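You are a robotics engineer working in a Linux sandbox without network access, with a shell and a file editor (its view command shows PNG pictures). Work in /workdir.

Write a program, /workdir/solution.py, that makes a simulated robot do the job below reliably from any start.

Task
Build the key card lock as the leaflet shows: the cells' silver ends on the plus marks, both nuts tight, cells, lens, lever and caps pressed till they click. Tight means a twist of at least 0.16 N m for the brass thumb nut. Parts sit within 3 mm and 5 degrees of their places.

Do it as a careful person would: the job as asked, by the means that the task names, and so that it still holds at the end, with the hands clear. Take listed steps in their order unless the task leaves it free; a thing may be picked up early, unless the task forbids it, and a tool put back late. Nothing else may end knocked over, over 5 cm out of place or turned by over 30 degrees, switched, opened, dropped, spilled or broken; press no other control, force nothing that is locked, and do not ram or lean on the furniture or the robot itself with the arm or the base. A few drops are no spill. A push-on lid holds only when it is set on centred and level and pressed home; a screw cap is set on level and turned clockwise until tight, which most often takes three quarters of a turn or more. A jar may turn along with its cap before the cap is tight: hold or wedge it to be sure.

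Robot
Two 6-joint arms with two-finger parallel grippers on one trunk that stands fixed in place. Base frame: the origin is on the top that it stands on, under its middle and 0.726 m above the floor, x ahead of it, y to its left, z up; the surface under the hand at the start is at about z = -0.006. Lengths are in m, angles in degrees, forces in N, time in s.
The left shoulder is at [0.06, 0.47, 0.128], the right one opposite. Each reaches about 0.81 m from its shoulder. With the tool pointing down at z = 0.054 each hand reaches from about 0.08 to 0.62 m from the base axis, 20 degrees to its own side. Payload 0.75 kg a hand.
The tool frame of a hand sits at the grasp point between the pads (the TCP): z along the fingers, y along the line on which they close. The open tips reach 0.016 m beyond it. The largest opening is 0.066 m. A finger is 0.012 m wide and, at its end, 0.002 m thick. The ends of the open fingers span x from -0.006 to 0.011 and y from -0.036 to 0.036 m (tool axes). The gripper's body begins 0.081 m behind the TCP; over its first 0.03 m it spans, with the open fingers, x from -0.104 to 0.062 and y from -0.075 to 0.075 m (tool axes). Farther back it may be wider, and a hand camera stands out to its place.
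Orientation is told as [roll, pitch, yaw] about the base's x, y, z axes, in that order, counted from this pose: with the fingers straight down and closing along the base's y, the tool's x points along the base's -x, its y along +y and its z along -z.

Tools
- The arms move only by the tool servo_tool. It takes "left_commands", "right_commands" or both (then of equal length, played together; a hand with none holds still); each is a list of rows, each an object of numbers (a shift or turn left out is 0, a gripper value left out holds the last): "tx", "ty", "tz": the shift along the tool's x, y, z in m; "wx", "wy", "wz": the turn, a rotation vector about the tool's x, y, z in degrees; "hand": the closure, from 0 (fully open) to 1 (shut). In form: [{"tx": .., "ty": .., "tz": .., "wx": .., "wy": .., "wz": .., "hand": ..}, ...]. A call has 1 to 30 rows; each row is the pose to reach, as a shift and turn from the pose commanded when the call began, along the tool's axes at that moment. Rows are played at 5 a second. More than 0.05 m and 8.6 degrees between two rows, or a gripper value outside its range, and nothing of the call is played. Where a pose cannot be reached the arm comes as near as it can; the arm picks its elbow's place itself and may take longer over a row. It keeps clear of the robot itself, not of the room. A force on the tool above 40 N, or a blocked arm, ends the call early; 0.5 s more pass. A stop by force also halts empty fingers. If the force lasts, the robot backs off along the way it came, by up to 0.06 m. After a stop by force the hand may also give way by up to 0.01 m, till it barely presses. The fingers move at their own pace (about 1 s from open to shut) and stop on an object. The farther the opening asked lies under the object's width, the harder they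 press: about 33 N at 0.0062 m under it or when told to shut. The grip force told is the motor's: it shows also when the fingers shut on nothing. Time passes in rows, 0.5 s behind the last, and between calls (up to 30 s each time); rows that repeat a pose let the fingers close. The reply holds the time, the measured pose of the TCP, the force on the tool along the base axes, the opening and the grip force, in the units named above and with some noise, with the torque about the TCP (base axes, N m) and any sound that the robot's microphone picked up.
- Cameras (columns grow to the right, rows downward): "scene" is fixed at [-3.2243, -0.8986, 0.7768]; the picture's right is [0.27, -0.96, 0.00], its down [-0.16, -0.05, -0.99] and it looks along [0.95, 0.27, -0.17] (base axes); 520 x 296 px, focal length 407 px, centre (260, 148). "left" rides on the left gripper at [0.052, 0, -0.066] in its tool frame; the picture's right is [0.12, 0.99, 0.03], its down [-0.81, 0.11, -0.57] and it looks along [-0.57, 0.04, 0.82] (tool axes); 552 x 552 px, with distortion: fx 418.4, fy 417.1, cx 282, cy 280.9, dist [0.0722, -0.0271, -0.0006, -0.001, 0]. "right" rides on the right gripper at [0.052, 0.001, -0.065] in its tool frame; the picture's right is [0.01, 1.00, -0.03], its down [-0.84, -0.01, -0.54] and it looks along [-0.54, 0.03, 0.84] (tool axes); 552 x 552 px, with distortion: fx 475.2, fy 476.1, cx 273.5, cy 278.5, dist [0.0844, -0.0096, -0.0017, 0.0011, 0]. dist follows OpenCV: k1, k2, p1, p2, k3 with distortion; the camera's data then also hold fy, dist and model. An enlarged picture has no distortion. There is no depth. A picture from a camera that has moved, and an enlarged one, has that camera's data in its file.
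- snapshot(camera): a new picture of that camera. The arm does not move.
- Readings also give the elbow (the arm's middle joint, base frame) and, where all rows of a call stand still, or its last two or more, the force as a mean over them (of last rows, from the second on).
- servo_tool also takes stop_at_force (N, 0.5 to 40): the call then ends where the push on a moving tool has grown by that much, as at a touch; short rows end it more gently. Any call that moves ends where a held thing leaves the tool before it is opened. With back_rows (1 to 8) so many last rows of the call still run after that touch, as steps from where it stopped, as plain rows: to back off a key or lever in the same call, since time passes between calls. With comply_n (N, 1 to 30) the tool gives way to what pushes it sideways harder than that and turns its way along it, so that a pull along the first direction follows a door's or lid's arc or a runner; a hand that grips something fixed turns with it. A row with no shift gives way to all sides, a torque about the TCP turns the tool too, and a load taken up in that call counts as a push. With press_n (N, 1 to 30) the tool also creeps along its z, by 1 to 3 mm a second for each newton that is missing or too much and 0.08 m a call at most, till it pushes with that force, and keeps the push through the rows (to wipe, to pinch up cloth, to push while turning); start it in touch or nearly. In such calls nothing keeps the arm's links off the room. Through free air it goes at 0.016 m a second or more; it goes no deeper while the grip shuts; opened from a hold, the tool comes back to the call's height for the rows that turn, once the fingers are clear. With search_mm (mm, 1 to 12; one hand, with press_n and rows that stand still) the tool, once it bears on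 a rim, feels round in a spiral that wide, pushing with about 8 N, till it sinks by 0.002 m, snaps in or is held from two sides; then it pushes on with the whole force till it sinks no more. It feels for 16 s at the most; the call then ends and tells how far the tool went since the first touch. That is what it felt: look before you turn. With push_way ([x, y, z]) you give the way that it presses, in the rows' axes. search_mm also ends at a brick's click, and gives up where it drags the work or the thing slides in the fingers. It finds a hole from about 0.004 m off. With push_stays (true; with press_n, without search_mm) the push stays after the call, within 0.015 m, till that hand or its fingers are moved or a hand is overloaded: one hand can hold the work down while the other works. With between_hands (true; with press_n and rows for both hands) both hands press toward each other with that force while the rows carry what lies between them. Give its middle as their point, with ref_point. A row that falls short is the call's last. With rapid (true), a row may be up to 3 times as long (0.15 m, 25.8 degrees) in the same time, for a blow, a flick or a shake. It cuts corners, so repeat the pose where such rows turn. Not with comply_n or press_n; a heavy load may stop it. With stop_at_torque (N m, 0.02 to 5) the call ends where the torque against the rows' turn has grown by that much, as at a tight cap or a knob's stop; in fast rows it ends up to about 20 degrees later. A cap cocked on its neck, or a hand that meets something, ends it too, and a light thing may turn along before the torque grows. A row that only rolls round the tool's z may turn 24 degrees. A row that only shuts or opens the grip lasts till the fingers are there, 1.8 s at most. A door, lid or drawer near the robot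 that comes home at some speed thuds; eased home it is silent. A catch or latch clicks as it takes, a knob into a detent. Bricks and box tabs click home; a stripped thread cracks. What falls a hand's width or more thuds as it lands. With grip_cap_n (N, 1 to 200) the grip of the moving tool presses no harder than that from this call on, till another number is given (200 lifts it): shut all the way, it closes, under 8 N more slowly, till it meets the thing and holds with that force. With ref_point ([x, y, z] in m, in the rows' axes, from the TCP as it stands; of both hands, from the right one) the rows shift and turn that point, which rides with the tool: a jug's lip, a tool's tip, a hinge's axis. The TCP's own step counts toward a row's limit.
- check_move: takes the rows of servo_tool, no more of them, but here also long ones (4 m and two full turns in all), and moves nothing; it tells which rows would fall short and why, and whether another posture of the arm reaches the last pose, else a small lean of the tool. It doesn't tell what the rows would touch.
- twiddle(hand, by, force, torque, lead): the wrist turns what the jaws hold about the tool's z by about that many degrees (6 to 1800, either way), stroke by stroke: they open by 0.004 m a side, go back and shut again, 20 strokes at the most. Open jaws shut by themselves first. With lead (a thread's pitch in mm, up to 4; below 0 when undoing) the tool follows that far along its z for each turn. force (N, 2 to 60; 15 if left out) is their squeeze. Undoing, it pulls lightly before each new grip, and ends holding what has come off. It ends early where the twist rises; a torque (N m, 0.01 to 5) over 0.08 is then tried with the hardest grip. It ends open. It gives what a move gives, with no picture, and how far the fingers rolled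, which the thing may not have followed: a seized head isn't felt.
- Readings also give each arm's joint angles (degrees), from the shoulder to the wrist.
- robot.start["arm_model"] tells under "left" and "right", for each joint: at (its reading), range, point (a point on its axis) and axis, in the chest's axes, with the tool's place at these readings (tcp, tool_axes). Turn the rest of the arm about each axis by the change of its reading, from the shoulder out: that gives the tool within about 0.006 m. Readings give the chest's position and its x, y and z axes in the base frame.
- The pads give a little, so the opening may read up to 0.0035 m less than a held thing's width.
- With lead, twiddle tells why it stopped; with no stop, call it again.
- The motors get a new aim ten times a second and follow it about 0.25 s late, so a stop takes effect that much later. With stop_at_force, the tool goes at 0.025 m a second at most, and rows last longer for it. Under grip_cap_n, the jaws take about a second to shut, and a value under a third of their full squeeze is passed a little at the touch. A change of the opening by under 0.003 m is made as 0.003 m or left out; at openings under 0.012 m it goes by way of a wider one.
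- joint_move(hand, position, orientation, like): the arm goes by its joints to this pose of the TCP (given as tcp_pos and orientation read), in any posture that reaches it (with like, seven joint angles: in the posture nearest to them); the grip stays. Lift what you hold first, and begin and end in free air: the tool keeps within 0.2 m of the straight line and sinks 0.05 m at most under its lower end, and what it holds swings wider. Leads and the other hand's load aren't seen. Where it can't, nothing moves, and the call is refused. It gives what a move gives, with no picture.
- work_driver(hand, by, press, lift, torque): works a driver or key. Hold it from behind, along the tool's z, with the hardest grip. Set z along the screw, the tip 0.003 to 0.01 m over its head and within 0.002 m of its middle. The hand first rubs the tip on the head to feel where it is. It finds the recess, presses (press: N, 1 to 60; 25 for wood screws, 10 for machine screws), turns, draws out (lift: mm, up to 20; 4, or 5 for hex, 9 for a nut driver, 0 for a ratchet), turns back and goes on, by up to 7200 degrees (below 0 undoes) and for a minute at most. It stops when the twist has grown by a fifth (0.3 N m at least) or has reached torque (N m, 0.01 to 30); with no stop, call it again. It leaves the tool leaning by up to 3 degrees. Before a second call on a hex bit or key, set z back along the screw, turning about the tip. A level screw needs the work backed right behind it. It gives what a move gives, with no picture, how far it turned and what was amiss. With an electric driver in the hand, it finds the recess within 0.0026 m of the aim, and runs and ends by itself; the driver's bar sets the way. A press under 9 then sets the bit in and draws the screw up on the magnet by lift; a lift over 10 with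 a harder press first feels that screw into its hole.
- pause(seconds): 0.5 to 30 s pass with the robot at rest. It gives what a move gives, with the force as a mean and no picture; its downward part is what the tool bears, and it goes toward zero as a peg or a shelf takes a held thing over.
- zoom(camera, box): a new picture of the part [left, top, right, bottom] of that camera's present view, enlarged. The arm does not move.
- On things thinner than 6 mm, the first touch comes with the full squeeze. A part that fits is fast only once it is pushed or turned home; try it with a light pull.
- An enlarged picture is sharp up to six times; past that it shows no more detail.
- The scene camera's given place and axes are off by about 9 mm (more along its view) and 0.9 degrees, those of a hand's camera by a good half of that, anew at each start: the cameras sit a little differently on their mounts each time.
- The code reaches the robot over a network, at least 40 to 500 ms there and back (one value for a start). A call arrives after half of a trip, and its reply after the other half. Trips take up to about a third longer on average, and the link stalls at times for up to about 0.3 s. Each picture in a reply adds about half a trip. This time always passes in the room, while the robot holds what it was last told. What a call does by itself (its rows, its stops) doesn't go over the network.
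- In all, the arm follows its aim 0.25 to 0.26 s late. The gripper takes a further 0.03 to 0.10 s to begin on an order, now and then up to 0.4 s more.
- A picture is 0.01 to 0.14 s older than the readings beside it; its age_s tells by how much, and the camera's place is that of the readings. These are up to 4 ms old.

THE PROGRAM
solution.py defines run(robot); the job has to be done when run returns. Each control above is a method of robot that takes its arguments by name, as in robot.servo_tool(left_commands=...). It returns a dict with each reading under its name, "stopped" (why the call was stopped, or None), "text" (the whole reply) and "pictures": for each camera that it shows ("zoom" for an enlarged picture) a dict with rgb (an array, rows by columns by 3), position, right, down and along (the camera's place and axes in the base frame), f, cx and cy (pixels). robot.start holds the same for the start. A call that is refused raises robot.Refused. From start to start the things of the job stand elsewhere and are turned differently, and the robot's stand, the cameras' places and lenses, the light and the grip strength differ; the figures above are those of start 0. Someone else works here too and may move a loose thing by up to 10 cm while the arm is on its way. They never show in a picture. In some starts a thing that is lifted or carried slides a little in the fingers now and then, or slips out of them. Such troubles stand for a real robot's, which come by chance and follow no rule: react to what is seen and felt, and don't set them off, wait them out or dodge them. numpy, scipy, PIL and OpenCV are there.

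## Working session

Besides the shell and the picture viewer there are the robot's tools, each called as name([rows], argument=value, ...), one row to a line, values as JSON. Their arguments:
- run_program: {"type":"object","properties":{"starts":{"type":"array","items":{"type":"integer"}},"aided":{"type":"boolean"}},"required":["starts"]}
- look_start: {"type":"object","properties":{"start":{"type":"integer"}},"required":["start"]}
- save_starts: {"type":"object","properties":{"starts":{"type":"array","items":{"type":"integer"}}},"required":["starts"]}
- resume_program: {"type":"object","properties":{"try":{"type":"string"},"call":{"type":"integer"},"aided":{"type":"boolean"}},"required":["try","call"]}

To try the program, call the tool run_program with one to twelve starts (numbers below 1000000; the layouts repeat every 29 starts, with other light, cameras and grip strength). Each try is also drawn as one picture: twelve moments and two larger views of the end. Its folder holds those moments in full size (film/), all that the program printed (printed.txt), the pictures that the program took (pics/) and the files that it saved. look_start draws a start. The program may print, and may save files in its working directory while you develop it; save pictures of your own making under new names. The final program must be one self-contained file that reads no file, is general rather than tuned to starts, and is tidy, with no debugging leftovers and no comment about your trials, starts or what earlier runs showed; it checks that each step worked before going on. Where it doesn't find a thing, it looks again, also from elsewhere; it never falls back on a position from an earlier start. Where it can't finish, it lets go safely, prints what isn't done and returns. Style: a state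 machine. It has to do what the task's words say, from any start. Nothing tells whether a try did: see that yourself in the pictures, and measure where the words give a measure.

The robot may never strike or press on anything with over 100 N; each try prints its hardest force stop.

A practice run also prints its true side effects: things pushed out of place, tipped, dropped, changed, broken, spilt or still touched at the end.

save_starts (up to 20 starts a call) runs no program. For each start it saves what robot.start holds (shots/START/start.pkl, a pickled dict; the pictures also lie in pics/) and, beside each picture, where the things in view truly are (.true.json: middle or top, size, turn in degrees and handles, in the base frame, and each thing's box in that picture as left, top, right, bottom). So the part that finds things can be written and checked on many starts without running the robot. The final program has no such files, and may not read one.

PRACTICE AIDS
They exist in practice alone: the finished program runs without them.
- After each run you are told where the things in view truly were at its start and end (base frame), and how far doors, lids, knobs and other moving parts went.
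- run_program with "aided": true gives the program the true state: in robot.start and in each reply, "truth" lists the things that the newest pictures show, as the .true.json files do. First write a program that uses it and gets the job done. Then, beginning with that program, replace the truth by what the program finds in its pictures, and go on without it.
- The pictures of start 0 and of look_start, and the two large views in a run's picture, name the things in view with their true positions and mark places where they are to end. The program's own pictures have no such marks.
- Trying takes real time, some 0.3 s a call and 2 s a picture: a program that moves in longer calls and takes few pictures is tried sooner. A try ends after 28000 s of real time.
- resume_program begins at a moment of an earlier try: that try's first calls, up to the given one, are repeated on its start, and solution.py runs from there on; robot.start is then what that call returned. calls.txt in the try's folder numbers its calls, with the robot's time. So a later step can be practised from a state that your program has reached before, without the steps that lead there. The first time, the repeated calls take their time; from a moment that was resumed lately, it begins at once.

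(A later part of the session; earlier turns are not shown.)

```bash
cd /workdir && wc -l src/*.py && cat src/00_head.py src/10_geometry.py src/20_shape.py
```

```text
    12 src/00_head.py
    88 src/10_geometry.py
   139 src/20_shape.py
   214 src/30_view.py
    60 src/40_lock.py
    85 src/45_parts.py
   349 src/50_arm.py
   132 src/55_kit.py
    50 src/60_calibration.py
   282 src/65_scene.py
   205 src/70_plan.py
   481 src/80_job.py
  2097 total
"""Builds the key card lock. Lengths are in mm and angles in radians, except at the robot's interface."""
import enum
import functools
import itertools
import operator
from dataclasses import dataclass, field

import cv2
import numpy as np
from scipy.optimize import least_squares, linear_sum_assignment
from scipy.spatial.transform import Rotation

# ---------------------------------------------------------------- geometry

DEG, TURN = np.pi / 180, 2 * np.pi
X, Y, Z = np.eye(3)
norm = np.linalg.norm
first, price = operator.itemgetter(0), operator.attrgetter("cost")


def unit(v):
    return v / np.maximum(norm(v, axis=-1, keepdims=True), 1e-12)


def wrap(angle, period=TURN):
    return (angle + period / 2) % period - period / 2


def rot(vector):
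    return cv2.Rodrigues(np.asarray(vector, float))[0]


def rotvec(R):
    return Rotation.from_matrix(R[:3, :3]).as_rotvec()


def pose(R=None, p=(0, 0, 0)):
    T = np.eye(4)
    if R is not None:
        T[:3, :3] = R
    T[:3, 3] = p
    return T


def shift(x=0.0, y=0.0, z=0.0):
    return pose(p=(x, y, z))


def turn(vector, about=(0, 0, 0)):
    R = rot(vector)
    return pose(R, about - R @ np.asarray(about, float))


def inv(T):
    return pose(T[:3, :3].T, -T[:3, :3].T @ T[:3, 3])


def apply(T, points):
    return np.asarray(points, float) @ T[:3, :3].T + T[:3, 3]


def step(twist):
    """The pose given by a shift and a rotation vector."""
    return pose(rot(twist[3:]), twist[:3])


def twist_of(T):
    return np.r_[T[:3, 3], rotvec(T)]


def adjoint(T):
    """Carries a small shift and turn from the frame T into the frame that T is given in."""
    R = T[:3, :3]
    return np.block([[R, np.cross(T[:3, 3], R.T).T], [0 * R, R]])


def yaw_of(T):
    return np.arctan2(T[1, 0], T[0, 0])


def tilt_of(T):
    return np.arccos(np.clip(T[2, 2], -1, 1))


def spread(xy, z, tilt, yaw):
    """Standard deviations of a pose, given in mm and degrees."""
    return np.array([xy, xy, z, tilt * DEG, tilt * DEG, yaw * DEG])


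def leeway(T, frame, sigma):
    """The covariance of the pose T in its own frame, from deviations given in another frame."""
    carry = adjoint(inv(T) @ frame)
    return carry @ np.diag(np.square(sigma)) @ carry.T


def level(T):
    """The frame with the base's axes at the place of T."""
    return shift(*T[:3, 3])


# ---------------------------------------------------------------- shapes

ALONG_X = pose(rot(Y * np.pi / 2))
ALONG_Y = pose(rot(-X * np.pi / 2))


class Shape:
    """A thing's edges, and the boxes and tubes that hide them."""

    def __init__(self, pitch=1.5):
        self.pitch = pitch
        self.points = np.zeros((0, 3))
        self.tangents = np.zeros((0, 3))
        self.radii = np.zeros(0)
        self.boxes = []
        self.tubes = []

    def _add(self, points, tangents, radius=0.0):
        self.points = np.vstack([self.points, points])
        self.tangents = np.vstack([self.tangents, np.broadcast_to(tangents, points.shape)])
        self.radii = np.r_[self.radii, np.broadcast_to(radius, len(points))]
        return self

    def line(self, a, b, radius=0.0):
        """A straight edge; with a radius, one outline of the cylinder round it."""
        a, b = np.array(a, float), np.array(b, float)
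        count = max(1, int(norm(b - a) / self.pitch + 0.37))
        return self._add(a + np.outer((np.arange(count) + 0.5) / count, b - a), unit(b - a), radius)

    def rect(self, x0, x1, y0, y1, z):
        corners = [(x0, y0, z), (x1, y0, z), (x1, y1, z), (x0, y1, z)]
        for k in range(4):
            self.line(corners[k - 1], corners[k])
        return self

    def circle(self, radius, z, at=np.eye(4), gap=0.0):
        count = max(8, int(2 * np.pi * radius / self.pitch))
        a = (np.pi - gap) * (2 * (np.arange(count) + 0.5) / count - 1)
        points = np.c_[radius * np.cos(a), radius * np.sin(a), np.full(count, z)]
        return self._add(apply(at, points), np.c_[-np.sin(a), np.cos(a), 0 * a] @ at[:3, :3].T)

    def box(self, x0, x1, y0, y1, z0, z1, edges="tsb"):
        """A solid box with its top, side and bottom edges."""
        self.boxes.append((np.eye(4), np.array([x0, y0, z0]), np.array([x1, y1, z1])))
        if "t" in edges:
            self.rect(x0, x1, y0, y1, z1)
        if "b" in edges:
            self.rect(x0, x1, y0, y1, z0)
        if "s" in edges:
            for x, y in itertools.product((x0, x1), (y0, y1)):
                self.line((x, y, z0), (x, y, z1))
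        return self

    def tube(self, radius, z0, z1, bore=0.0, at=np.eye(4), edges="tsb", gap=0.0):
        """A solid or bored cylinder with its top, side and bottom edges."""
        self.tubes.append((inv(at), radius, bore, z0, z1))
        if "t" in edges:
            self.circle(radius, z1, at, gap)
        if "b" in edges:
            self.circle(radius, z0, at, gap)
        if "s" in edges:
            for side in (-1, 1):
                self.line(apply(at, (0, 0, z0)), apply(at, (0, 0, z1)), side * radius)
        return self

    def join(self, other, T=np.eye(4), edges=True):
        back = inv(T)
        self.boxes += [(frame @ back, *rest) for frame, *rest in other.boxes]
        self.tubes += [(frame @ back, *rest) for frame, *rest in other.tubes]
        if edges:
            self._add(apply(T, other.points), other.tangents @ T[:3, :3].T, other.radii)
        return self

    def scaled(self, k):
        other = Shape(self.pitch)._add(self.points * k, self.tangents, self.radii * k)
        other.boxes, other.tubes = ([(pose(frame[:3, :3], frame[:3, 3] * k), *(size * k for size in sizes))
                                     for frame, *sizes in solids] for solids in (self.boxes, self.tubes))
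        return other

    def outline(self, eye):
        """The edge points as they lie when seen from the eye."""
        toward = eye - self.points
        toward -= self.tangents * np.sum(toward * self.tangents, 1, keepdims=True)
        cos = np.minimum(np.abs(self.radii) / np.maximum(norm(toward, axis=1), 1e-6), 1)
        toward = unit(toward)
        return (self.points + toward * (np.abs(self.radii) * cos)[:, None]
                + np.cross(self.tangents, toward) * (self.radii * np.sqrt(1 - cos ** 2))[:, None])

    def hides(self, points, eye, grow=-0.15):
        """Which points have one of the solids between them and the eye."""
        hidden = np.zeros(len(points), bool)
        for frame, low, high in self.boxes:
            p = apply(frame, points)
            d = apply(frame, eye) - p + 1e-9
            a, b = (low - grow - p) / d, (high + grow - p) / d
            hidden |= np.maximum(np.minimum(a, b).max(1), 0) < np.minimum(np.maximum(a, b).min(1), 1)
        for frame, radius, bore, z0, z1 in self.tubes:
            p = apply(frame, points)
            d = apply(frame, eye) - p + 1e-9
            a, b = (z0 - grow - p[:, 2]) / d[:, 2], (z1 + grow - p[:, 2]) / d[:, 2]
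            t0, t1 = np.maximum(np.minimum(a, b), 0), np.minimum(np.maximum(a, b), 1)
            p, d = p[:, :2], d[:, :2]
            nearest = np.clip(-np.sum(p * d, 1) / np.sum(d * d, 1), t0, t1)
            r0, r1, least = (norm(p + d * t[:, None], axis=1) for t in (t0, t1, nearest))
            hidden |= (t0 < t1) & (least < radius + grow) & (np.maximum(r0, r1) > bore - grow)
        return hidden

    def distance(self, points):
        """How far each point is from the nearest solid."""
        least = np.full(len(points), 1e4)
        for frame, low, high in self.boxes:
            p = apply(frame, points)
            out = np.maximum(low - p, p - high)
            least = np.minimum(least, norm(np.maximum(out, 0), axis=1) + np.minimum(out.max(1), 0))
        for frame, radius, bore, z0, z1 in self.tubes:
            p = apply(frame, points)
            r = norm(p[:, :2], axis=1)
            out = np.c_[np.maximum(r - radius, bore - r) if bore else r - radius,
                        np.maximum(z0 - p[:, 2], p[:, 2] - z1)]
            least = np.minimum(least, norm(np.maximum(out, 0), axis=1) + np.minimum(out.max(1), 0))
        return least

    def corners(self):
        """The corners of boxes round all solids."""
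        spans = self.boxes + [(frame, (-r, -r, z0), (r, r, z1)) for frame, r, _, z0, z1 in self.tubes]
        return np.vstack([apply(inv(frame), list(itertools.product(*zip(low, high)))) for frame, low, high in spans])

    def bounds(self):
        return self.corners.min(0), self.corners.max(0)

    def core(self):
        """Points spread through the solids."""
        points = np.random.default_rng(0).uniform(*self.bounds, (6000, 3))
        return points[self.distance(points) < -1.5][:150]
```

```bash
cd /workdir && cat src/80_job.py
```

```text
# ---------------------------------------------------------------- the job

class State(enum.Enum):
    FIND_LOCK, CALIBRATE, SURVEY, CHOOSE, SEARCH, SIGHT, INSPECT, PICK = range(8)
    SET_DOWN, FIT, TIGHTEN, CHECK, PRESS, RECOVER, FINISH, DONE = range(8, 16)


# Views of the lock: place along it, distance, and the tool's yaw, pitch and roll.
LOCK_VIEWS = ((110, 255, 0, 10, 0), (120, 195, -75, 0, 0), (90, 225, -130, 25, 0), (80, 185, -20, 25, -20),
              (110, 215, 60, 5, -15), (120, 175, 10, -10, 10), (50, 165, -30, 0, 0))
SURVEY_POINTS = ((40, 170), (130, 20), (380, 60), (280, 230), (530, 260), (560, 450), (380, 560), (150, 600),
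                 (300, 400), (130, 320))
MOST_SETBACKS = 12
ROUGHLY, CLOSELY = spread(2, 1.5, 0.3, 0.4), spread(0.3, 0.3, 0.1, 0.1)


class Job:
    """The state machine. Each state is a method that returns the next state."""

    def __init__(self, robot):
        self.robot = robot
        self.arms = [Arm(robot, name) for name in ("left", "right")]
        self.calibration = self.scene = self.seat = self.move = self.held = None
        self.views, self.leads = [], []
        self.setbacks = self.detours = self.searches = 0

    def run(self, state=State.FIND_LOCK):
        while state is not State.DONE:
            note(state, self)
            try:
                state = getattr(self, state.name.lower())()
            except (Setback, self.robot.Refused) as setback:
                note("SETBACK", setback)
                self.setbacks += 1
                state = State.RECOVER if self.setbacks <= MOST_SETBACKS else State.FINISH

    # Getting about.

    def load(self):
        """Points of the held part in the tool's frame."""
        if self.held is None:
            return np.zeros((0, 3))
        shape = self.move.thing.kind.shape
        return apply(self.held, np.r_[shape.points[::10], shape.core[:20]])

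    def park(self, arm):
        self.travel(arm, tool_pose((250, 440 * arm.side, 230), 0))

    def use(self, arm):
        """Makes this the working arm, with the other one out of its way."""
        if arm is not self.arm:
            self.park(self.arm)
            self.arm = arm

    def travel(self, arm, T):
        q = arm.reach(T)
        for here in plan_route(self.scene, arm, q, self.load()[:None if arm is self.arm else 0]) if self.scene else [q]:
            arm.swing(here)

    def visit(self, arm, poses):
        """A picture from the first of the poses that the arm can take with room to spare, or None."""
        for T in poses:
            q = arm.joints_for(T)
            if q is not None and q[2] > 12 * DEG and not (self.scene and self.cramped(arm, q)):
                self.travel(arm, T)
                return arm.look()
        return None

    def cramped(self, arm, q):
        return room_cost(self.scene, arm.balls(q, WIDEST) + (0, 0, 0, 12)) > 2

    def look_at(self, point, distance, turned=0.0):
        """A picture of a place on the table, by the nearer arm if it can."""
        for arm in sorted(self.arms, key=lambda arm: norm(arm.shoulder - point)):
            poses = [arm.gaze(point, part * distance, arm.bearing(point) + turned + arm.side * yaw * DEG, pitch * DEG)
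                     for part in (1, 0.85, 1.3) for yaw in (0, 60, -60, 110, -110) for pitch in (10, 0, 22, -12, -25)]
            poses = [T for T in poses if posture_cost(arm, T) < 12]
            if poses:
                self.use(arm)
                if arm.gap < 55:
                    arm.fingers(WIDEST)
                if view := self.visit(arm, poses):
                    return view
        return None

    # Getting to know the arms and the table.

    def find_lock(self):
        """Each arm looks at the middle of the table."""
        shape, self.views, self.calibration = lock_shape(), [], None
        for arm in self.arms:
            self.park(arm)
        for arm in self.arms[::-1]:
            self.use(arm)
            for x, y in ((270, 20), (240, 100 * arm.side), (330, 60 * arm.side)):
                view = self.visit(arm, [arm.gaze((x, y, 0), far, 0, 22 * DEG, -24 * DEG * arm.side) for far in (440, 400)])
                if view is None:
                    continue
                arm.register(view, 25)
                fits = []
                for z in (5, 25, 45):
                    poses = [inv(view.camera) @ pose(rot(Z * yaw * DEG), (x, y, z)) for yaw in range(-126, -53, 3)]
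                    fits += [view.fit(shape, view.slid(T, offset), spread(20, 20, 4, 5), 16)
                             for _, T, offset in view.search(shape, poses, 200, 8, 3, most=400)]
                fit = max(fits, key=lambda fit: fit.score)
                note("  lock", fit.score)
                if fit.score > 0.38:
                    T = view.camera @ fit.T
                    self.calibration = self.calibration or Calibration(self.arms, pose(rot(Z * yaw_of(T)), (*T[:2, 3], 26)))
                    self.calibration.add(arm, fit, view.q)
                    self.calibration.refine()
                    self.views.append((arm, view))
                    break
            else:
                raise Setback("the lock is not in sight")
        return State.CALIBRATE

    def calibrate(self):
        """Each arm looks at the lock from many sides and at its own fingers."""
        known, shape = self.calibration, lock_shape()
        for arm in self.arms:
            self.use(arm)
            s, sightings = arm.side, 0
            for x, distance, yaw, pitch, roll in LOCK_VIEWS:
                view = self.visit(arm, [arm.gaze(apply(known.lock, (-s * (x + more), 0, 10)), distance,
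                                                 s * yaw * DEG, pitch * DEG, s * roll * DEG) for more in (0, 30, 60)])
                if view is None:
                    continue
                arm.register(view, 20)
                T = inv(view.camera) @ known.lock
                T[:3, 3] /= known.scale
                poses = [shift(z=z) @ turn(Z * a * DEG) @ T for a in (-2, 0, 2) for z in (-8, 0, 8)]
                fit = max((view.fit(shape, view.swung(T, offset), spread(10, 10, 3, 3))
                           for _, T, offset in view.search(shape, poses, 60, most=300)), key=lambda fit: fit.score)
                note("  lock", fit.score, known.scale)
                if fit.score > 0.33:
                    known.add(arm, fit, view.q)
                    self.views.append((arm, view))
                    sightings += 1
            if sightings < 4:
                raise Setback("the lock was seen too seldom")
            self.travel(arm, tool_pose((330, s * 330, 200), 0))
            for gap in (42, 58):
                arm.fingers(gap)
                self.sight_fingers(arm)
        known.refine()
        for arm, view in self.views:
            arm.register(view)
        note("  calibration", known.values)
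        self.scene = Scene(known.lock, known.scale, [self.bay_turn(bay) for bay in BAYS])
        return State.SURVEY

    def sight_fingers(self, arm):
        view, shape = arm.look(), finger_shape(arm.gap)
        view.blocked[:] = 0
        found = view.search(shape, [shift(z=z) @ inv(arm.mount) for z in (-6, -3, 0, 3, 6)], 30, keep=4)
        fit = max((view.fit(shape, shift(*offset / view.focal * 85) @ T, spread(4, 4, 1, 1)) for _, T, offset in found),
                  key=lambda fit: fit.score)
        note("  fingers", fit.score, twist_of(arm.mount @ fit.T) / spread(1, 1, 1, 1))
        if fit.score > 0.55:
            self.calibration.add(arm, fit)

    def bay_turn(self, bay):
        """How a cell is turned in this bay, by which end has the red plus mark."""
        patch = np.array(list(itertools.product(np.linspace(-3, 3, 7), np.linspace(-3, 3, 7), [2.3]))) + (*bay, 0)
        ends = [apply(self.calibration.lock, self.calibration.scale * (patch + x * X)) for x in (13.7, -13.7)]
        redder = sum(np.subtract(*(np.percentile(view.colours(end)[:, 0], 85) for end in ends))
                     for _, view in self.views if view.sees(np.vstack(ends)).all())
        note("  bay", redder)
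        return 0.0 if redder >= 0 else np.pi

    def survey(self):
        """Looks over the whole table."""
        scene, views = self.scene, []
        scene.find_leaflet([view for _, view in self.views])
        for arm in self.arms[::-1]:
            self.use(arm)
            arm.fingers(WIDEST)
            point = apply(scene.lock, (0, 240, 60))
            views.append(self.visit(arm, [arm.gaze(point, far, -arm.side * yaw * DEG, -15 * DEG)
                                          for far in (520, 470) for yaw in (22, 35, 48)]))
            views += [self.look_at(np.array([x, arm.side * y, scene.table]), 360) for x, y in SURVEY_POINTS]
        views = [view for view in views if view]
        overviews = [view for _, view in self.views[:2]]
        scene.find_leaflet(views + overviews)
        scene.find_cartons(views)
        scene.find_cover(overviews + views[:1], scene.lock @ shift(y=140), 100)
        for view in views:
            scene.scan(view)
        self.views = []
        return State.CHOOSE

    # Finding and fetching the next part.

    def choose(self):
        """Takes the next seat in the leaflet's order and plans the carry of a part for it."""
        seat = next((seat for seat in self.scene.seats if not seat.done), None)
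        if seat is None:
            return State.FINISH
        if seat is not self.seat:
            self.seat, self.leads = seat, []
            self.setbacks = self.detours = self.searches = 0
        if seat.found is not None:
            return State.CHECK
        self.move = Move()
        for thing in self.scene.named(seat.kind.name):
            doubt = 150 * max(0.58 - thing.score, 0)
            if doubt + 4 < self.move.cost:
                move = plan_move(self.scene, self.arms, thing, seat, 14 + 8 * self.detours)
                move.cost += doubt
                self.move = min(self.move, move, key=price)
        note("  plan", seat.kind.name, self.move)
        if self.move.arm is None:
            return State.SEARCH
        return State.SIGHT if self.move.seat and seat.kind.name == "cover" else State.INSPECT

    def sight(self):
        """The held cover will fill the picture, so the empty hand sights the lock from where it will put it."""
        arm = self.move.arm
        self.use(arm)
        tool = shift(z=self.seat.depth) @ self.move.target.T @ self.move.grip.T
        self.travel(arm, shift(z=40) @ tool)
        arm.glide(shift(z=5) @ tool, gap=WIDEST)
        self.sighted = self.locate(arm.look(), self.scene.lock, ROUGHLY, 12)
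        return State.INSPECT

    def search(self):
        """Looks where the part may have gone, then closely at doubtful things, then over the table from other sides."""
        scene, kind = self.scene, self.seat.kind
        if not self.leads:
            self.searches += 1
            if self.searches > 3:
                return State.FINISH
            doubtful = [thing for thing in scene.things if thing.kind.scattered and not thing.sure]
            doubtful.sort(key=lambda thing: kind not in thing.guesses)
            aside = 40 * (self.searches - 1) * np.array([-1, (-1) ** self.searches, 0])
            self.leads = [(thing.place, 220) for thing in doubtful] + [
                (np.array([x, side * y, scene.table]) + aside, 310) for side in (1, -1) for x, y in SURVEY_POINTS]
        point, distance = self.leads.pop(0)
        view = self.look_at(point, distance, (0, 35, -35, 70)[self.searches] * DEG)
        if view:
            scene.scan(view)
            if kind.name == "cover":
                scene.find_cover([view], pose(scene.lock[:3, :3], point), 200)
        return State.CHOOSE

    def lose(self, *places):
        """Forgets the part that was being fetched and notes where to look for it."""
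        self.held = None
        self.scene.things = [thing for thing in self.scene.things if thing is not self.move.thing]
        around = [places[-1] + 90 * way for way in (X, Y, -X, -Y)]
        self.leads = [(np.array([*place[:2], self.scene.table]), 300) for place in [*places, *around]]

    def inspect(self):
        """Takes a close look at the part from above its grip, and goes on if the plan still holds."""
        scene, move = self.scene, self.move
        arm, thing, kind = move.arm, move.thing, move.thing.kind
        self.use(arm)
        self.travel(arm, self.backed(move.source.T @ move.grip.T, HOVER))
        if arm.gap < max(45, move.source.gap - 2):
            arm.fingers(max(50, move.source.gap))
        view = arm.look()
        if kind.name == "cover":
            score, thing.T = view.track(kind.shape, thing.T, thing.T, spread(4, 1.5, 0.4, 1), scene.assembly(), 30)
            seen = score > 0.35
        else:
            scene.scan(view, thing)
            seen = thing in scene.things
        if not seen:
            self.lose(thing.place)
            raise Setback(f"the {kind.name} is not where it was")
        T = kind.nearest(thing.T, move.source.T)
        moved = twist_of(inv(move.source.T) @ T)
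        note("  seen", thing.kind.name, thing.score, moved / spread(1, 1, 1, 1))
        if thing.kind is kind and norm(moved[:3]) < 20 and norm(moved[3:]) < 20 * DEG:
            hold = Station(scene, thing, T).room(arm, move.grip, T)
            if hold.cost + posture_cost(arm, T @ move.grip.T) < 1.3 * move.source.cost + 8:
                move.source = hold
                return State.PICK
        raise Setback(f"the {kind.name} needs another grip")

    @staticmethod
    def backed(tool, height):
        """The tool's pose on its way down to a grip; a rolled tool comes in along its fingers at the last."""
        sideways = tool[:3, 1] * tool[2, 1] * min(height, 18)
        return shift(*height * Z - sideways) @ tool

    def pick(self):
        """Grips the part, lifts it, and sees how it lies in the fingers."""
        move, arm = self.move, self.arm
        thing, kind, grip = move.thing, move.thing.kind, move.grip
        arm.glide(self.backed(move.source.T @ grip.T, 22), gap=move.source.gap)
        view = arm.look()
        sigma = spread(2, 1, 0.5, 0.5 if kind.name == "cover" else 2)
        score, T = view.track(kind.shape, move.source.T, level(thing.T), sigma, self.scene.screens(view, thing.place, 25, thing))
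        note("  close", score, twist_of(inv(move.source.T) @ T) / spread(1, 1, 1, 1))
        if score < 0.25:
            raise Setback(f"the {kind.name} has moved")
        thing.T, tool = T, T @ grip.T
        arm.approach(tool, PAD, move.source.gap - grip.width < 12 or kind.name == "nut")
        arm.fingers(0)
        self.held = inv(arm.tool) @ T
        note("  gripped", arm.gap, grip.width, twist_of(self.held @ grip.T) / spread(1, 1, 1, 1), arm.force)
        self.held = squeezed(self.held, grip)
        if not grip.width - 5 < arm.gap < grip.width + 4:
            self.held = None
            arm.fingers(move.source.gap)
            raise Setback(f"the fingers missed the {kind.name}")
        self.scene.things.remove(thing)
        self.trail = [thing.place]
        arm.rise(48)
        self.watch_load(arm.look())
        return State.FIT if move.seat else State.SET_DOWN

    def watch_load(self, view):
        """Makes sure that the part is still held, and notes how."""
        kind, arm = self.move.thing.kind, self.arm
        self.trail.append(arm.tool[:3, 3])
        if arm.gap < self.move.grip.width - 5:
            raise Setback(f"the {kind.name} slipped out")
        sigma = np.array([1.5, 0.4, 1.0, 0.7 * DEG, 2.5 * DEG, 2.5 * DEG])
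        score, T = view.track(kind.shape, arm.tool @ self.held, arm.tool @ shift(*PAD), sigma, reach=25)
        held = kind.nearest(inv(arm.tool) @ T, self.held)
        note("  held", score, arm.gap, twist_of(held @ self.move.grip.T) / spread(1, 1, 1, 1))
        if score > 0.25:
            self.held = held

    def let_go(self):
        self.held = None
        self.arm.fingers(self.move.target.gap)

    def set_down(self):
        """Puts the part on the table, to take it again in another way."""
        move, arm = self.move, self.arm
        T = move.target.T
        self.travel(arm, shift(z=40) @ T @ inv(self.held))
        self.watch_load(arm.look())
        tool = T @ inv(self.held)
        arm.glide(shift(z=3) @ tool)
        arm.land(PAD, apply(tool, PAD)[2] - 1, 1.0)
        note("  down", twist_of(inv(tool) @ arm.tool) / spread(1, 1, 1, 1), arm.force)
        if move.grip.tipped is not None and T[2, 2] > 0.9:
            T = T @ inv(move.grip.tipped)
        move.thing.T, move.thing.guesses = T, {move.thing.kind: (0.7, T)}
        self.scene.things.append(move.thing)
        self.let_go()
        arm.glide(shift(*-arm.tool[:3, 2] * (28, 28, 16)) @ arm.tool)
        arm.rise(35)
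        self.detours += 1
        return State.CHOOSE

    # Fitting it.

    def locate(self, view, lock, sigma, reach=0):
        """The lock's pose and the seat's as this picture shows them."""
        scene, seat = self.scene, self.seat
        screens = [] if self.held is None else [(seat.kind.shape, self.arm.tool @ self.held)]
        screens += [] if seat.found is None else [(seat.kind.shape, lock @ seat.found)]
        score, lock = view.track(scene.built(seat), lock, lock @ seat.T, sigma, screens, reach)
        if score < 0.25:
            raise Setback("the lock is not seen as expected")
        shape, found, meant = (seat.host.kind.shape, seat.host.found, seat.host.T) if seat.host else (scene.body, *[np.eye(4)] * 2)
        screens += [(other, lock @ inv(scene.lock) @ T) for other, T in scene.assembly(seat) if other is not shape]
        fine, host = view.track(shape, lock @ found, lock @ seat.T, spread(0.6, 0.2, 0.1, 0.2), screens)
        mouth = seat.T[:3, 3] + seat.depth * Z
        aside = apply(host @ inv(meant), mouth) - apply(lock, mouth)
        note("  located", score, fine, apply(lock, mouth) - apply(scene.lock, mouth), aside)
        return lock, shift(*aside[:2] * (fine > 0.25)) @ lock @ seat.T

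    def fit(self):
        """Lines the part up over its seat by sight, lowers it and pushes it home."""
        arm, seat = self.arm, self.seat
        likeness, blind = inv(self.scene.lock @ seat.T) @ self.move.target.T, seat.kind.name == "cover"
        above = shift(z=seat.depth + (42 if blind else 28)) @ self.move.target.T @ inv(self.held)
        self.travel(arm, above if blind or posture_cost(arm, above @ shift(-25)) > 8 else above @ shift(-25))
        view = arm.look()
        self.watch_load(view)
        lock, goal = self.sighted if blind else self.locate(view, self.scene.lock, ROUGHLY, 12)
        for attempt in range(4):
            arm.glide(shift(z=seat.depth + 5) @ goal @ likeness @ inv(self.held))
            view = arm.look()
            self.watch_load(view)
            lock, goal = self.sighted if blind else self.locate(view, lock, CLOSELY)
            tool, point = goal @ likeness @ inv(self.held), self.held[:3, 3]
            arm.trim(shift(z=seat.depth) @ tool, point, 0.35, (0.12 if blind else 0.7) * DEG if len(seat.kind.yaws(1)) > 1 else np.inf)
            arm.sounds = ""
            arm.land(point, goal[2, 3] + seat.depth - 1, 1.0)
            if self.push_home(tool, point):
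                break
            arm.relax()
        else:
            raise Setback(f"the {seat.kind.name} does not enter its seat")
        seat.found, self.goal = seat.T, goal
        if seat.fastening == "thread":
            return State.TIGHTEN
        arm.relax()
        self.let_go()
        return State.CHECK

    def push_home(self, tool, point):
        """Pushes the held part down while shaking it; tells whether it went into its seat."""
        arm, seat = self.arm, self.seat
        force, last, most = 2.0, np.inf, {"click": 32, "thread": 3, "": 10}[seat.fastening]
        while True:
            miss = apply(arm.tool, point) - apply(tool, point)
            note("  push", force, miss, rotvec(arm.tool @ inv(tool)) / DEG, arm.force, arm.gap)
            if "snap" in arm.sounds or (miss[2] < 1 and seat.fastening != "click"):
                return True
            force = force + 2 + force / 3 if last - miss[2] < 1 else force if last - miss[2] < 2 else 2.0
            if force > most:
                return miss[2] < min(seat.depth - 2, 6) or seat.fastening == "thread"
            last = miss[2]
            shake = [DEG * np.array([0, 0, 0, 0.5 * np.cos(a), 0.6 * np.sin(a), 0.6 * np.cos(1.7 * a)])
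                     for a in np.arange(6) * 1.3] * (force > 2)
            arm.bear(shift(z=max(miss[2] - (2 if force > 2 else 5), -0.5)) @ tool, point, force, shake)

    def tighten(self):
        """Turns the nut till it is tight."""
        arm, width, point = self.arm, self.arm.gap, 9 * Z
        self.held = None
        arm.roll(165 * DEG)
        arm.relax()
        for stroke in range(9):
            arm.roll(-165 * DEG, width + 9)
            arm.roll(165 * DEG, width - 2)
            note("  stroke", apply(arm.tool, point) - self.goal[:3, 3], (arm.aim - arm.q)[5] / DEG, arm.reply[f"{arm.name}_ft_torque"], arm.force, arm.gap, arm.reply[f"{arm.name}_gripper_force"])
            arm.look(); note("    ", [(t["yaw"], t["foot_top_z"]) for t in self.robot.truth if "nut" in t["name"] and norm(1e3 * np.array(t["centre"]) - self.goal[:3, 3]) < 40])
            if (arm.aim - arm.q)[5] > 0.7 * DEG:
                break
        arm.roll(0, width + 9)
        for _ in range(4):
            reply = self.robot.twiddle(hand=arm.name, by=150, force=20, torque=0.25, lead=1.0)
            arm.settle(reply, None)
            note("  twiddle", reply["stopped"], reply["fingers rolled"], reply["strokes"], apply(arm.tool, point) - self.goal[:3, 3])
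            if reply["stopped"]:
                break
        return State.CHECK

    def check(self):
        """Lifts the hand off and measures how the part sits."""
        arm, seat, kind = self.arm, self.seat, self.seat.kind
        arm.rise(45)
        view = arm.look()
        lock, _ = self.locate(view, self.scene.lock, ROUGHLY, 12)
        screens = [(shape, lock @ inv(self.scene.lock) @ T) for shape, T in self.scene.assembly(seat)]
        tried = [view.track(kind.shape, lock @ shift(z=z) @ seat.T, lock @ seat.T, spread(1, 2, 2, 3), screens)
                 for z in np.linspace(0, seat.depth, 4)]
        score, T = max(tried, key=first)
        seat.found = kind.nearest(inv(lock) @ T, seat.T)
        note("  sits", kind.name, score, twist_of(inv(seat.T) @ seat.found) / spread(1, 1, 1, 1))
        seat.done = True
        return State.CHOOSE

    # Trouble, and the end.

    def recover(self):
        """Gets the arm into free air and picks the job up again."""
        arm = self.arm
        if self.scene is None:
            return State.FIND_LOCK
        if arm.tool[2, 3] < 130:
            arm.rise(30)
        if self.held is not None:
            if arm.gap > self.move.grip.width - 5:
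                return State.FIT if self.move.seat else State.SET_DOWN
            self.lose(self.trail[-2], (self.trail[-2] + arm.tool[:3, 3]) / 2, arm.tool[:3, 3])
        return State.SURVEY if self.views else State.CHOOSE

    def finish(self):
        """Clears the hands and tells what is left undone."""
        self.held = None
        self.park(self.arm)
        undone = [seat.kind.name for seat in self.scene.seats if not seat.done] if self.scene else ["all parts"]
        print(f"Not fitted: {', '.join(undone)}." if undone else "The lock is built.")
        return State.DONE


def run(robot):
    cv2.setNumThreads(1)
    Job(robot).run()
```

```bash
cd /workdir && cat src/30_view.py src/40_lock.py src/45_parts.py
```

```text
# ---------------------------------------------------------------- pictures

@dataclass
class Fit:
    """A shape's pose in the camera's frame, how sharply the picture fixes it, and the share of edges found."""
    T: np.ndarray
    information: np.ndarray
    score: float
    count: int


class View:
    """One picture of a hand camera, and the fitting of shapes to its edges."""

    DIRECTIONS = 8

    def __init__(self, picture):
        self.rgb = np.asarray(picture["rgb"], np.uint8)
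        self.height, self.width = self.rgb.shape[:2]
        self.focal = np.array([picture["f"], picture.get("fy", picture["f"])])
        self.centre = np.array([picture["cx"], picture["cy"]]) - 0.5
        self.dist = np.array(picture.get("dist", np.zeros(5)), float)
        self.blocked = np.zeros((self.height, self.width), np.uint8)
        self.log = cv2.GaussianBlur(np.log(self.rgb.astype(np.float32) + 25), (0, 0), 0.8)
        gx, gy = (cv2.Scharr(self.log, cv2.CV_32F, *order, scale=1 / 32) for order in ((1, 0), (0, 1)))
        self.tensor = np.dstack([np.einsum("ijk,ijk->ij", a, b) for a, b in ((gx, gx), (gx, gy), (gy, gy))])
        self.faint = max(0.012, 2.0 * float(np.sqrt(np.median(self.tensor[::4, ::4, ::2].sum(2)))))
        self._responses = {}

    def project(self, points):
        x, y = (points[..., k] / np.maximum(points[..., 2], 1.0) for k in (0, 1))
        k1, k2, p1, p2, _ = self.dist
        r2 = np.minimum(x * x + y * y, 1.5)
        gain = 1 + r2 * (k1 + k2 * r2)
        return np.stack([x * gain + 2 * p1 * x * y + p2 * (r2 + 2 * x * x),
                         y * gain + 2 * p2 * x * y + p1 * (r2 + 2 * y * y)], -1) * self.focal + self.centre

    def rays(self, pixels):
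        pixels = np.asarray(pixels, float)
        rays = np.concatenate([(pixels - self.centre) / self.focal, np.ones(pixels.shape[:-1] + (1,))], -1)
        for _ in range(4):
            rays[..., :2] += (pixels - self.project(rays)) / self.focal
        return rays

    def shows(self, points, margin=4):
        """Which points, given in the camera's frame, are in the picture and not behind a finger."""
        u, v = np.moveaxis(self.project(points), -1, 0)
        inside = ((points[..., 2] > 20) & (u > margin) & (v > margin)
                  & (u < self.width - 1 - margin) & (v < self.height - 1 - margin))
        inside[inside] = self.blocked[v[inside].astype(int), u[inside].astype(int)] == 0
        return inside

    def edges(self, shape, T, screens=()):
        """The indices and places of the shape's visible edge points; screens are (shape, pose) pairs in the way."""
        eye = inv(T)[:3, 3]
        points = shape.outline(eye)
        index = np.flatnonzero(self.shows(apply(T, points)))
        index = index[~shape.hides(points[index], eye)]
        for screen, at in screens:
            back = inv(at)
            index = index[~screen.hides(apply(back @ T, points[index]), back[:3, 3], grow=1.0)]
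        return index, points[index]

    def normals(self, T, points, tangents):
        pixels = self.project(apply(T, points))
        along = unit(self.project(apply(T, points + 0.1 * tangents)) - pixels)
        return pixels, np.c_[-along[:, 1], along[:, 0]]

    def peaks(self, pixels, normals, reach):
        """Offsets and strengths of the edges that cross each normal within reach pixels."""
        offsets = np.arange(-reach - 1, reach + 1.1, 0.5 if reach < 6 else 1.0, dtype=np.float32)
        at = (pixels[:, None] + normals[:, None] * offsets[:, None]).astype(np.float32)
        xx, xy, yy = np.moveaxis(cv2.remap(self.tensor, at, None, cv2.INTER_CUBIC), -1, 0)
        nx, ny = normals[:, :1].astype(np.float32), normals[:, 1:].astype(np.float32)
        across = np.maximum(xx * nx * nx + 2 * xy * nx * ny + yy * ny * ny, 1e-12)
        aligned = np.clip(across / np.maximum(xx + yy, 1e-12), 0, 1)[:, 1:-1]
        g = np.sqrt(across)
        before, here, after = g[:, :-2], g[:, 1:-1], g[:, 2:]
        free = cv2.remap(self.blocked, at, None, cv2.INTER_NEAREST)[:, 1:-1] == 0
        peak = (here > before) & (here >= after) & (here > 0.6 * self.faint) & free
        strength = peak * aligned ** 4 * here ** 2 / (here ** 2 + (1.5 * self.faint) ** 2)
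        fine = 0.5 * (before - after) / np.minimum(before - 2 * here + after, -1e-9) * peak
        where = offsets[1:-1] + fine * (offsets[1] - offsets[0])
        best = np.argsort(-strength, 1)[:, :4]
        return np.take_along_axis(where, best, 1), np.take_along_axis(strength, best, 1)

    def jacobian(self, T, points, normals):
        """How a shift and turn of the shape in its own frame moves each edge along its normal."""
        p = apply(T, points)
        n = normals * self.focal / p[:, 2:]
        pull = np.c_[n, -np.sum(n * p[:, :2], 1) / p[:, 2]] @ T[:3, :3]
        return np.c_[pull, np.cross(points, pull)]

    def fit(self, shape, T, sigma, reach=10, screens=(), prior=None):
        """Refines the pose T. It is held to the prior pose with deviations sigma in the shape's own frame."""
        prior = T if prior is None else prior
        stiffness = np.diag(sigma ** -2.0) if sigma.ndim == 1 else np.linalg.inv(sigma)
        for radius in [r for r in (24, 16, 10, 6) if r <= reach] + [4, 3]:
            if radius > 3:
                index, points = self.edges(shape, T, screens)
            if len(index) < 12:
                return Fit(T, np.zeros((6, 6)), 0.0, 0)
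            pixels, normals = self.normals(T, points, shape.tangents[index])
            where, strength = self.peaks(pixels, normals, radius)
            J = self.jacobian(T, points, normals)
            off, move = twist_of(inv(prior) @ T), np.zeros(6)
            for width in np.geomspace(radius / 2, max(radius / 6, 0.7), 5):
                vote = strength * np.exp(-0.5 * ((where - (J @ move)[:, None]) / width) ** 2)
                total = vote.sum(1)
                target = (vote * where).sum(1) / (total + 1e-9)
                weight = total / (total + 0.3) / (1 + width) ** 2
                information = (J.T * weight) @ J
                move = np.linalg.solve(information + stiffness, J.T @ (weight * target) - stiffness @ off)
            T = T @ step(move)
        found = (strength * np.exp(-0.5 * (where - (J @ move)[:, None]) ** 2)).max(1)
        shown, expected = (np.linalg.det((normals.T * w) @ normals + 3 * np.mean(w) * np.eye(2)) for w in (found, 1))
        return Fit(T, information, float(np.sqrt(max(shown, 0) / expected)), len(index))

    def responses(self, cell):
        """Per edge direction, a coarse map of where such edges are, less what is common round about."""
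        if cell not in self._responses:
            xx, xy, yy = np.moveaxis(cv2.resize(self.tensor, None, fx=0.5, fy=0.5, interpolation=cv2.INTER_AREA), -1, 0)
            free = self.blocked[:2 * len(xx):2, :2 * xx.shape[1]:2] == 0
            maps = []
            for a in np.arange(self.DIRECTIONS) * np.pi / self.DIRECTIONS:
                c, s = float(np.cos(a)), float(np.sin(a))
                across = xx * (c * c) + xy * (2 * c * s) + yy * (s * s)
                aligned = np.square(np.square(across / (xx + yy + 1e-12)))
                response = free * np.square(aligned) * across / (across + (2 * self.faint) ** 2)
                k = cell // 2
                response = cv2.GaussianBlur(cv2.dilate(response, np.ones((k, k)))[k // 2::k, k // 2::k], (0, 0), 0.6)
                maps.append(response - 0.7 * cv2.blur(response, (9, 9)))
            self._responses[cell] = np.array(maps)
        return self._responses[cell]

    def search(self, shape, poses, reach, cell=4, keep=3, screens=(), most=160):
        """Slides the shape over the picture from each pose; returns the best (score, pose, pixel shift) triples."""
        span = int(reach / cell) + 1
        maps = np.pad(self.responses(cell), ((0, 0), (span, span + 1), (span, span + 1)))
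        windows = np.lib.stride_tricks.sliding_window_view(maps, (2 * span + 1,) * 2, (1, 2))
        found = []
        for T in poses:
            index, points = self.edges(shape, T, screens)
            if len(index) < 12:
                continue
            some = np.linspace(0, len(index) - 1, min(most, len(index))).astype(int)
            pixels, normals = self.normals(T, points[some], shape.tangents[index[some]])
            direction = np.round(np.arctan2(normals[:, 1], normals[:, 0]) / np.pi * self.DIRECTIONS).astype(int)
            u, v = ((pixels + 0.5) // cell).astype(int).T
            score = windows[direction % self.DIRECTIONS, v, u].mean(0) * len(index) ** 0.25
            rows, columns = np.nonzero(score == cv2.dilate(score, np.ones((3, 3))))
            for k in np.argsort(-score[rows, columns])[:keep]:
                found.append((float(score[rows[k], columns[k]]), T, cell * np.array([columns[k] - span, rows[k] - span])))
        return sorted(found, key=lambda item: -item[0])[:keep]

    def slid(self, T, offset, anchor=(0, 0, 0), normal=Z):
        """The pose T moved in its own plane, so that the anchor point moves by offset pixels."""
        point, normal = apply(T, anchor), T[:3, :3] @ normal
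        ray = self.rays(self.project(point) + offset)
        return shift(*(ray * (point @ normal) / (ray @ normal) - point)) @ T

    def swung(self, T, offset):
        """The pose T as it would be with the camera turned so that the picture moves by offset pixels."""
        return turn(np.array([-offset[1], offset[0], 0]) / self.focal[0] / 1.1) @ T

    # From here on, poses and points are given in the base frame.

    def local(self, screens):
        return [(shape, inv(self.camera) @ T) for shape, T in screens]

    def sees(self, points, screens=(), grow=0.0):
        seen = self.shows(apply(inv(self.camera), points))
        for shape, T in screens:
            back = inv(T)
            seen[seen] = ~shape.hides(apply(back, points[seen]), apply(back, self.camera[:3, 3]), grow)
        return seen

    def colours(self, points):
        """Red over green, blue over green and brightness at the points, as logarithms."""
        u, v = np.clip(self.project(apply(inv(self.camera), points)) + 0.5, 0, (self.width - 1, self.height - 1)).T
        r, g, b = self.log[v.astype(int), u.astype(int)].T
        return np.c_[r - g, b - g, (r + g + b) / 3]

    def agreement(self, shape, T):
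        """The share of the shape's edges that the picture shows at about this pose."""
        T = inv(self.camera) @ T
        index, points = self.edges(shape, T)
        if len(index) < 12:
            return 0.0
        where, strength = self.peaks(*self.normals(T, points, shape.tangents[index]), 3)
        return float((strength * np.exp(-0.2 * where ** 2)).max(1).mean())

    def find(self, shape, poses, reach, sigma, screens=(), cell=4, keep=3):
        """Scores and poses, best first, of a shape that lies within reach pixels of one of the poses, at their height."""
        screens, found = self.local(screens), [(0.0, poses[0])]
        for _, T, offset in self.search(shape, inv(self.camera) @ np.array(poses), reach, cell, keep, screens, 45 * cell):
            T = self.slid(T, offset, normal=(self.camera @ T)[2, :3])
            there = self.camera @ T
            fit = self.fit(shape, T, leeway(there, level(there), sigma), 16 if cell > 4 else 2200 / T[2, 3], screens)
            found.append((fit.score, self.camera @ fit.T))
        return sorted(found, key=first, reverse=True)[:keep]

    def track(self, shape, T, frame, sigma, screens=(), reach=0):
        """Refines a pose whose deviations are known in a frame, also trying places within reach pixels."""
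        covariance, screens, prior = leeway(T, frame, sigma), self.local(screens), inv(self.camera) @ T
        starts = [prior]
        if reach:
            depth = apply(prior, shape.points.mean(0))[2]
            starts += [shift(*offset / self.focal * depth) @ prior
                       for _, _, offset in self.search(shape, [prior], reach, 4, 2, screens)]
        fit = max((self.fit(shape, start, covariance, 10, screens, prior) for start in starts), key=lambda fit: fit.score)
        return fit.score, self.camera @ fit.T


# ---------------------------------------------------------------- the kit
# The lock's frame lies on the middle of its plate: x runs from the cells to the lever, z is up.
# A part's frame lies on its underside and has the lock's axes once the part is fitted.

TABLE_Z = -32.8
STUD_X, HUB_X, KEY_X, MOTOR_X, BOARD_X = 162.5, 82.5, 122.5, 40.5, -1.5
BAYS = [(x, y) for x in (-119.5, -61.5) for y in (16.0, -16.0)]


def bay_shape():
    """The print on the floor of a cell's bay; its plus mark is at +x."""
    s = Shape(2.0)
    for k in (-1, 1):
        s.line((-22.2, 5 * k, 2.3), (19.3, 5 * k, 2.3)).line((19.3, 5 * k, 2.3), (19.3, 2 * k, 2.3))
        s.line((19.3, 2 * k, 2.3), (22.1, 2 * k, 2.3))
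        for j in (-1, 1):
            corner = (13.7 + 0.7 * j, 0.7 * k, 2.3)
            s.line(corner, (13.7 + 3.8 * j, 0.7 * k, 2.3)).line(corner, (13.7 + 0.7 * j, 3.8 * k, 2.3))
    for x, half in ((-22.2, 5), (8.1, 5), (22.1, 2)):
        s.line((x, -half, 2.3), (x, half, 2.3))
    return s


def body_shape():
    """The block with the bare lock plate on it."""
    s = Shape(3.0).box(-196, 196, -47.6, 47.6, TABLE_Z, -3.5).box(-172, 172, -25.9, 25.9, -3.5, 0, "t")
    s.box(-148.5, -32.5, -26, 26, 0, 2.3, "")
    for x0, x1 in ((-148.5, -145.9), (-93.1, -87.9), (-35.1, -32.5)):
        s.box(x0, x1, -26, 26, 0, 12.5, "t")
    for x in (-148.5, -32.5):
        s.line((x, -26, 0), (x, 26, 0))
    for (x, y), dx, dy in itertools.product(BAYS, (-18, 18), (-8.8, 8.8)):
        s.box(x + dx - 2.9, x + dx + 2.9, y + dy - 1.2, y + dy + 1.2, 2.3, 8.7, "ts")
    s.pitch = 2.0
    for k in (-1, 1):
        s.tube(6, 0, 23.5, at=shift(k * STUD_X)).tube(3, 23.5, 38.4, at=shift(k * STUD_X), edges="ts")
        s.circle(4.9, -1.9, shift(k * 188.2))
        peg = shift(BOARD_X + k * 19, 17)
        s.tube(4.2, 0, 3.7, at=peg).tube(2, 3.7, 9.2, at=peg, edges="ts")
    s.box(BOARD_X - 20, BOARD_X + 20, -21, -15, 0, 3.7)
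    x0, x1, y = MOTOR_X - 13, MOTOR_X + 13, 24
    for inset, z in ((0, 0), (0, 6), (1.4, 6), (2.6, 4.75), (2.6, 0)):
        s.rect(x0 + inset, x1 - inset, inset - y, y - inset, z)
        if inset and z:
            for wall in ((x0, x0 + inset, -y, y), (x1 - inset, x1, -y, y), (x0, x1, -y, inset - y), (x0, x1, y - inset, y)):
                s.box(*wall, 0, z, "")
    for x, radius, bore, top, gap in ((HUB_X, 18, 12.9, 5.9, 0.3), (KEY_X, 12, 8.95, 7.8, 0)):
        at = shift(x)
        s.tube(radius, 0, top, bore + 1, at, gap=gap).tube(radius, 0, top - 1, bore, at, "")
        s.circle(bore + 1, top, at, gap).circle(bore, top - 1, at, gap).circle(bore, 0, at, gap)
    return s


def lock_shape(bay_turns=()):
    s = body_shape()
    for (x, y), yaw in zip(BAYS, bay_turns):
        s.join(bay_shape(), pose(rot(Z * yaw), (x, y, 0)))
    return s


def puck(radius, top, chamfer, base=0.4):
    return Shape().tube(radius, base, top - chamfer).tube(radius - chamfer, base, top, edges="t")


def ring_shape(radius, bore, top):
    s = Shape().tube(radius, 0.4, top, bore + 1).tube(radius - 1, 1, 10, bore, edges="")
    return s.circle(bore + 1, 11).circle(bore, 10).circle(bore, 1)


def cell_shape():
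    s = Shape().tube(6.95, -25.1, 23.9, at=ALONG_X).circle(6.95, 11, ALONG_X)
    return s.tube(2.4, 23.9, 25.2, at=ALONG_X, edges="ts")


def hub_shape():
    return Shape().tube(12.4, 0.5, 17.8).rect(-4.3, 4.3, -4.3, 4.3, 18).box(-24.1, -12.1, -2.6, 2.6, 0.2, 5.4)


def motor_shape():
    s = Shape().box(-9.85, 9.85, -20.9, -1.4, 0.3, 18.8).box(-10, 10, -1.4, 20.9, 0.3, 4.9)
    return s.tube(7, -1.4, 18.8, at=shift(z=11.6) @ ALONG_Y)


def board_shape():
    s = puck(10, 15, 1.5, 1.6).box(-25, 25, -22, 22, 0, 1.6, "tb")
    for k in (-1, 1):
        s.circle(2.45, 1.6, shift(19 * k, 17)).rect(17 * k, 23 * k, -20, -14, 2.1)
        for y in (-8, -3, 2, 7):
            s.rect(19.9 * k, 22.1 * k, y - 1.6, y + 1.6, 1.7)
    return s


def spindle_shape():
    return Shape().box(-4, 4, -4, 4, 1, 53).box(-3, 3, -3, 3, 0, 54, "t")


def cover_shape():
    s = Shape(3.0).box(-176.5, 176.5, -30, 30, 0, 29.5)
    s.pitch = 1.2
    for k in (-1, 1):
        s.circle(3.3, 29.5, shift(k * STUD_X)).circle(2.35, 30, shift(-40.4, 8 * k))
    for at, radius, bore in ((shift(BOARD_X), 15.4, 11.7), (shift(KEY_X), 8.5, 6.2)):
        s.tube(radius, 29.5, 34, at=at, edges="b").tube(radius + 0.45, 33.4, 34.45, at=at, edges="t")
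        s.circle(bore, 34.45, at)
    return s.circle(6.2, 29.5, shift(HUB_X))


def lever_shape():
    s = Shape(2.0).tube(13.9, 0.5, 33.5).tube(10.8, 33.5, 38, edges="ts").tube(9.8, 33.5, 39, edges="t")
    for x in (-3.3, 3.3):
        s.tube(6.4, -111, -13, at=shift(x, 0, 25.45) @ ALONG_Y, edges="s")
        s.tube(6.4, 4, 28, at=shift(x, -108.8), edges="s")
    s.box(-3.3, 3.3, -111, -13, 19.1, 31.8, "").box(-3.3, 3.3, -115.2, -102.4, 4, 28, "")
    return s.rect(-4.75, 4.75, -4.75, 4.75, 0)


def leaflet_shape():
    """The leaning leaflet with its panels' borders; its frame lies on the middle of its foot."""
    face = Shape(6.0).box(-207, 207, -3, 300, -4, 0, "").rect(-203, 203, 0, 296, 0)
    for y in (8, 92, 176, 260):
        face.line((-194, y, 0), (194, y, 0))
    for x, y0, y1 in ((-97, 8, 260), (0, 92, 260), (97, 92, 260), (49, 8, 92)):
        face.line((x, y0, 0), (x, y1, 0))
    for y, depth in ((110, 160), (200, 90), (260, 40)):
        face.box(-203, 203, 0, y, -depth, -4, "")
    return Shape().join(face, turn(X * 60 * DEG))


def stand_shape():
    """The robot's own feet and camera pole, in the base frame."""
    s = Shape().tube(52, -15, 72, edges="").tube(26, 0, 700, at=turn(-Y * 7 * DEG), edges="")
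    for y in (-470, 470):
        s.tube(92, -15, 14, at=shift(60, y), edges="").tube(72, 0, 95, at=shift(60, y), edges="")
        s.box(-150, 60, y - 75, y + 75, -15, 70, "")
    return s


def keep_out_shape():
    """The room round its feet that the robot does not move a hand into."""
    s = Shape()
    for y in (-470, 470):
        s.tube(112, -15, 55, at=shift(60, y), edges="").tube(80, 0, 110, at=shift(60, y), edges="")
    return s
```

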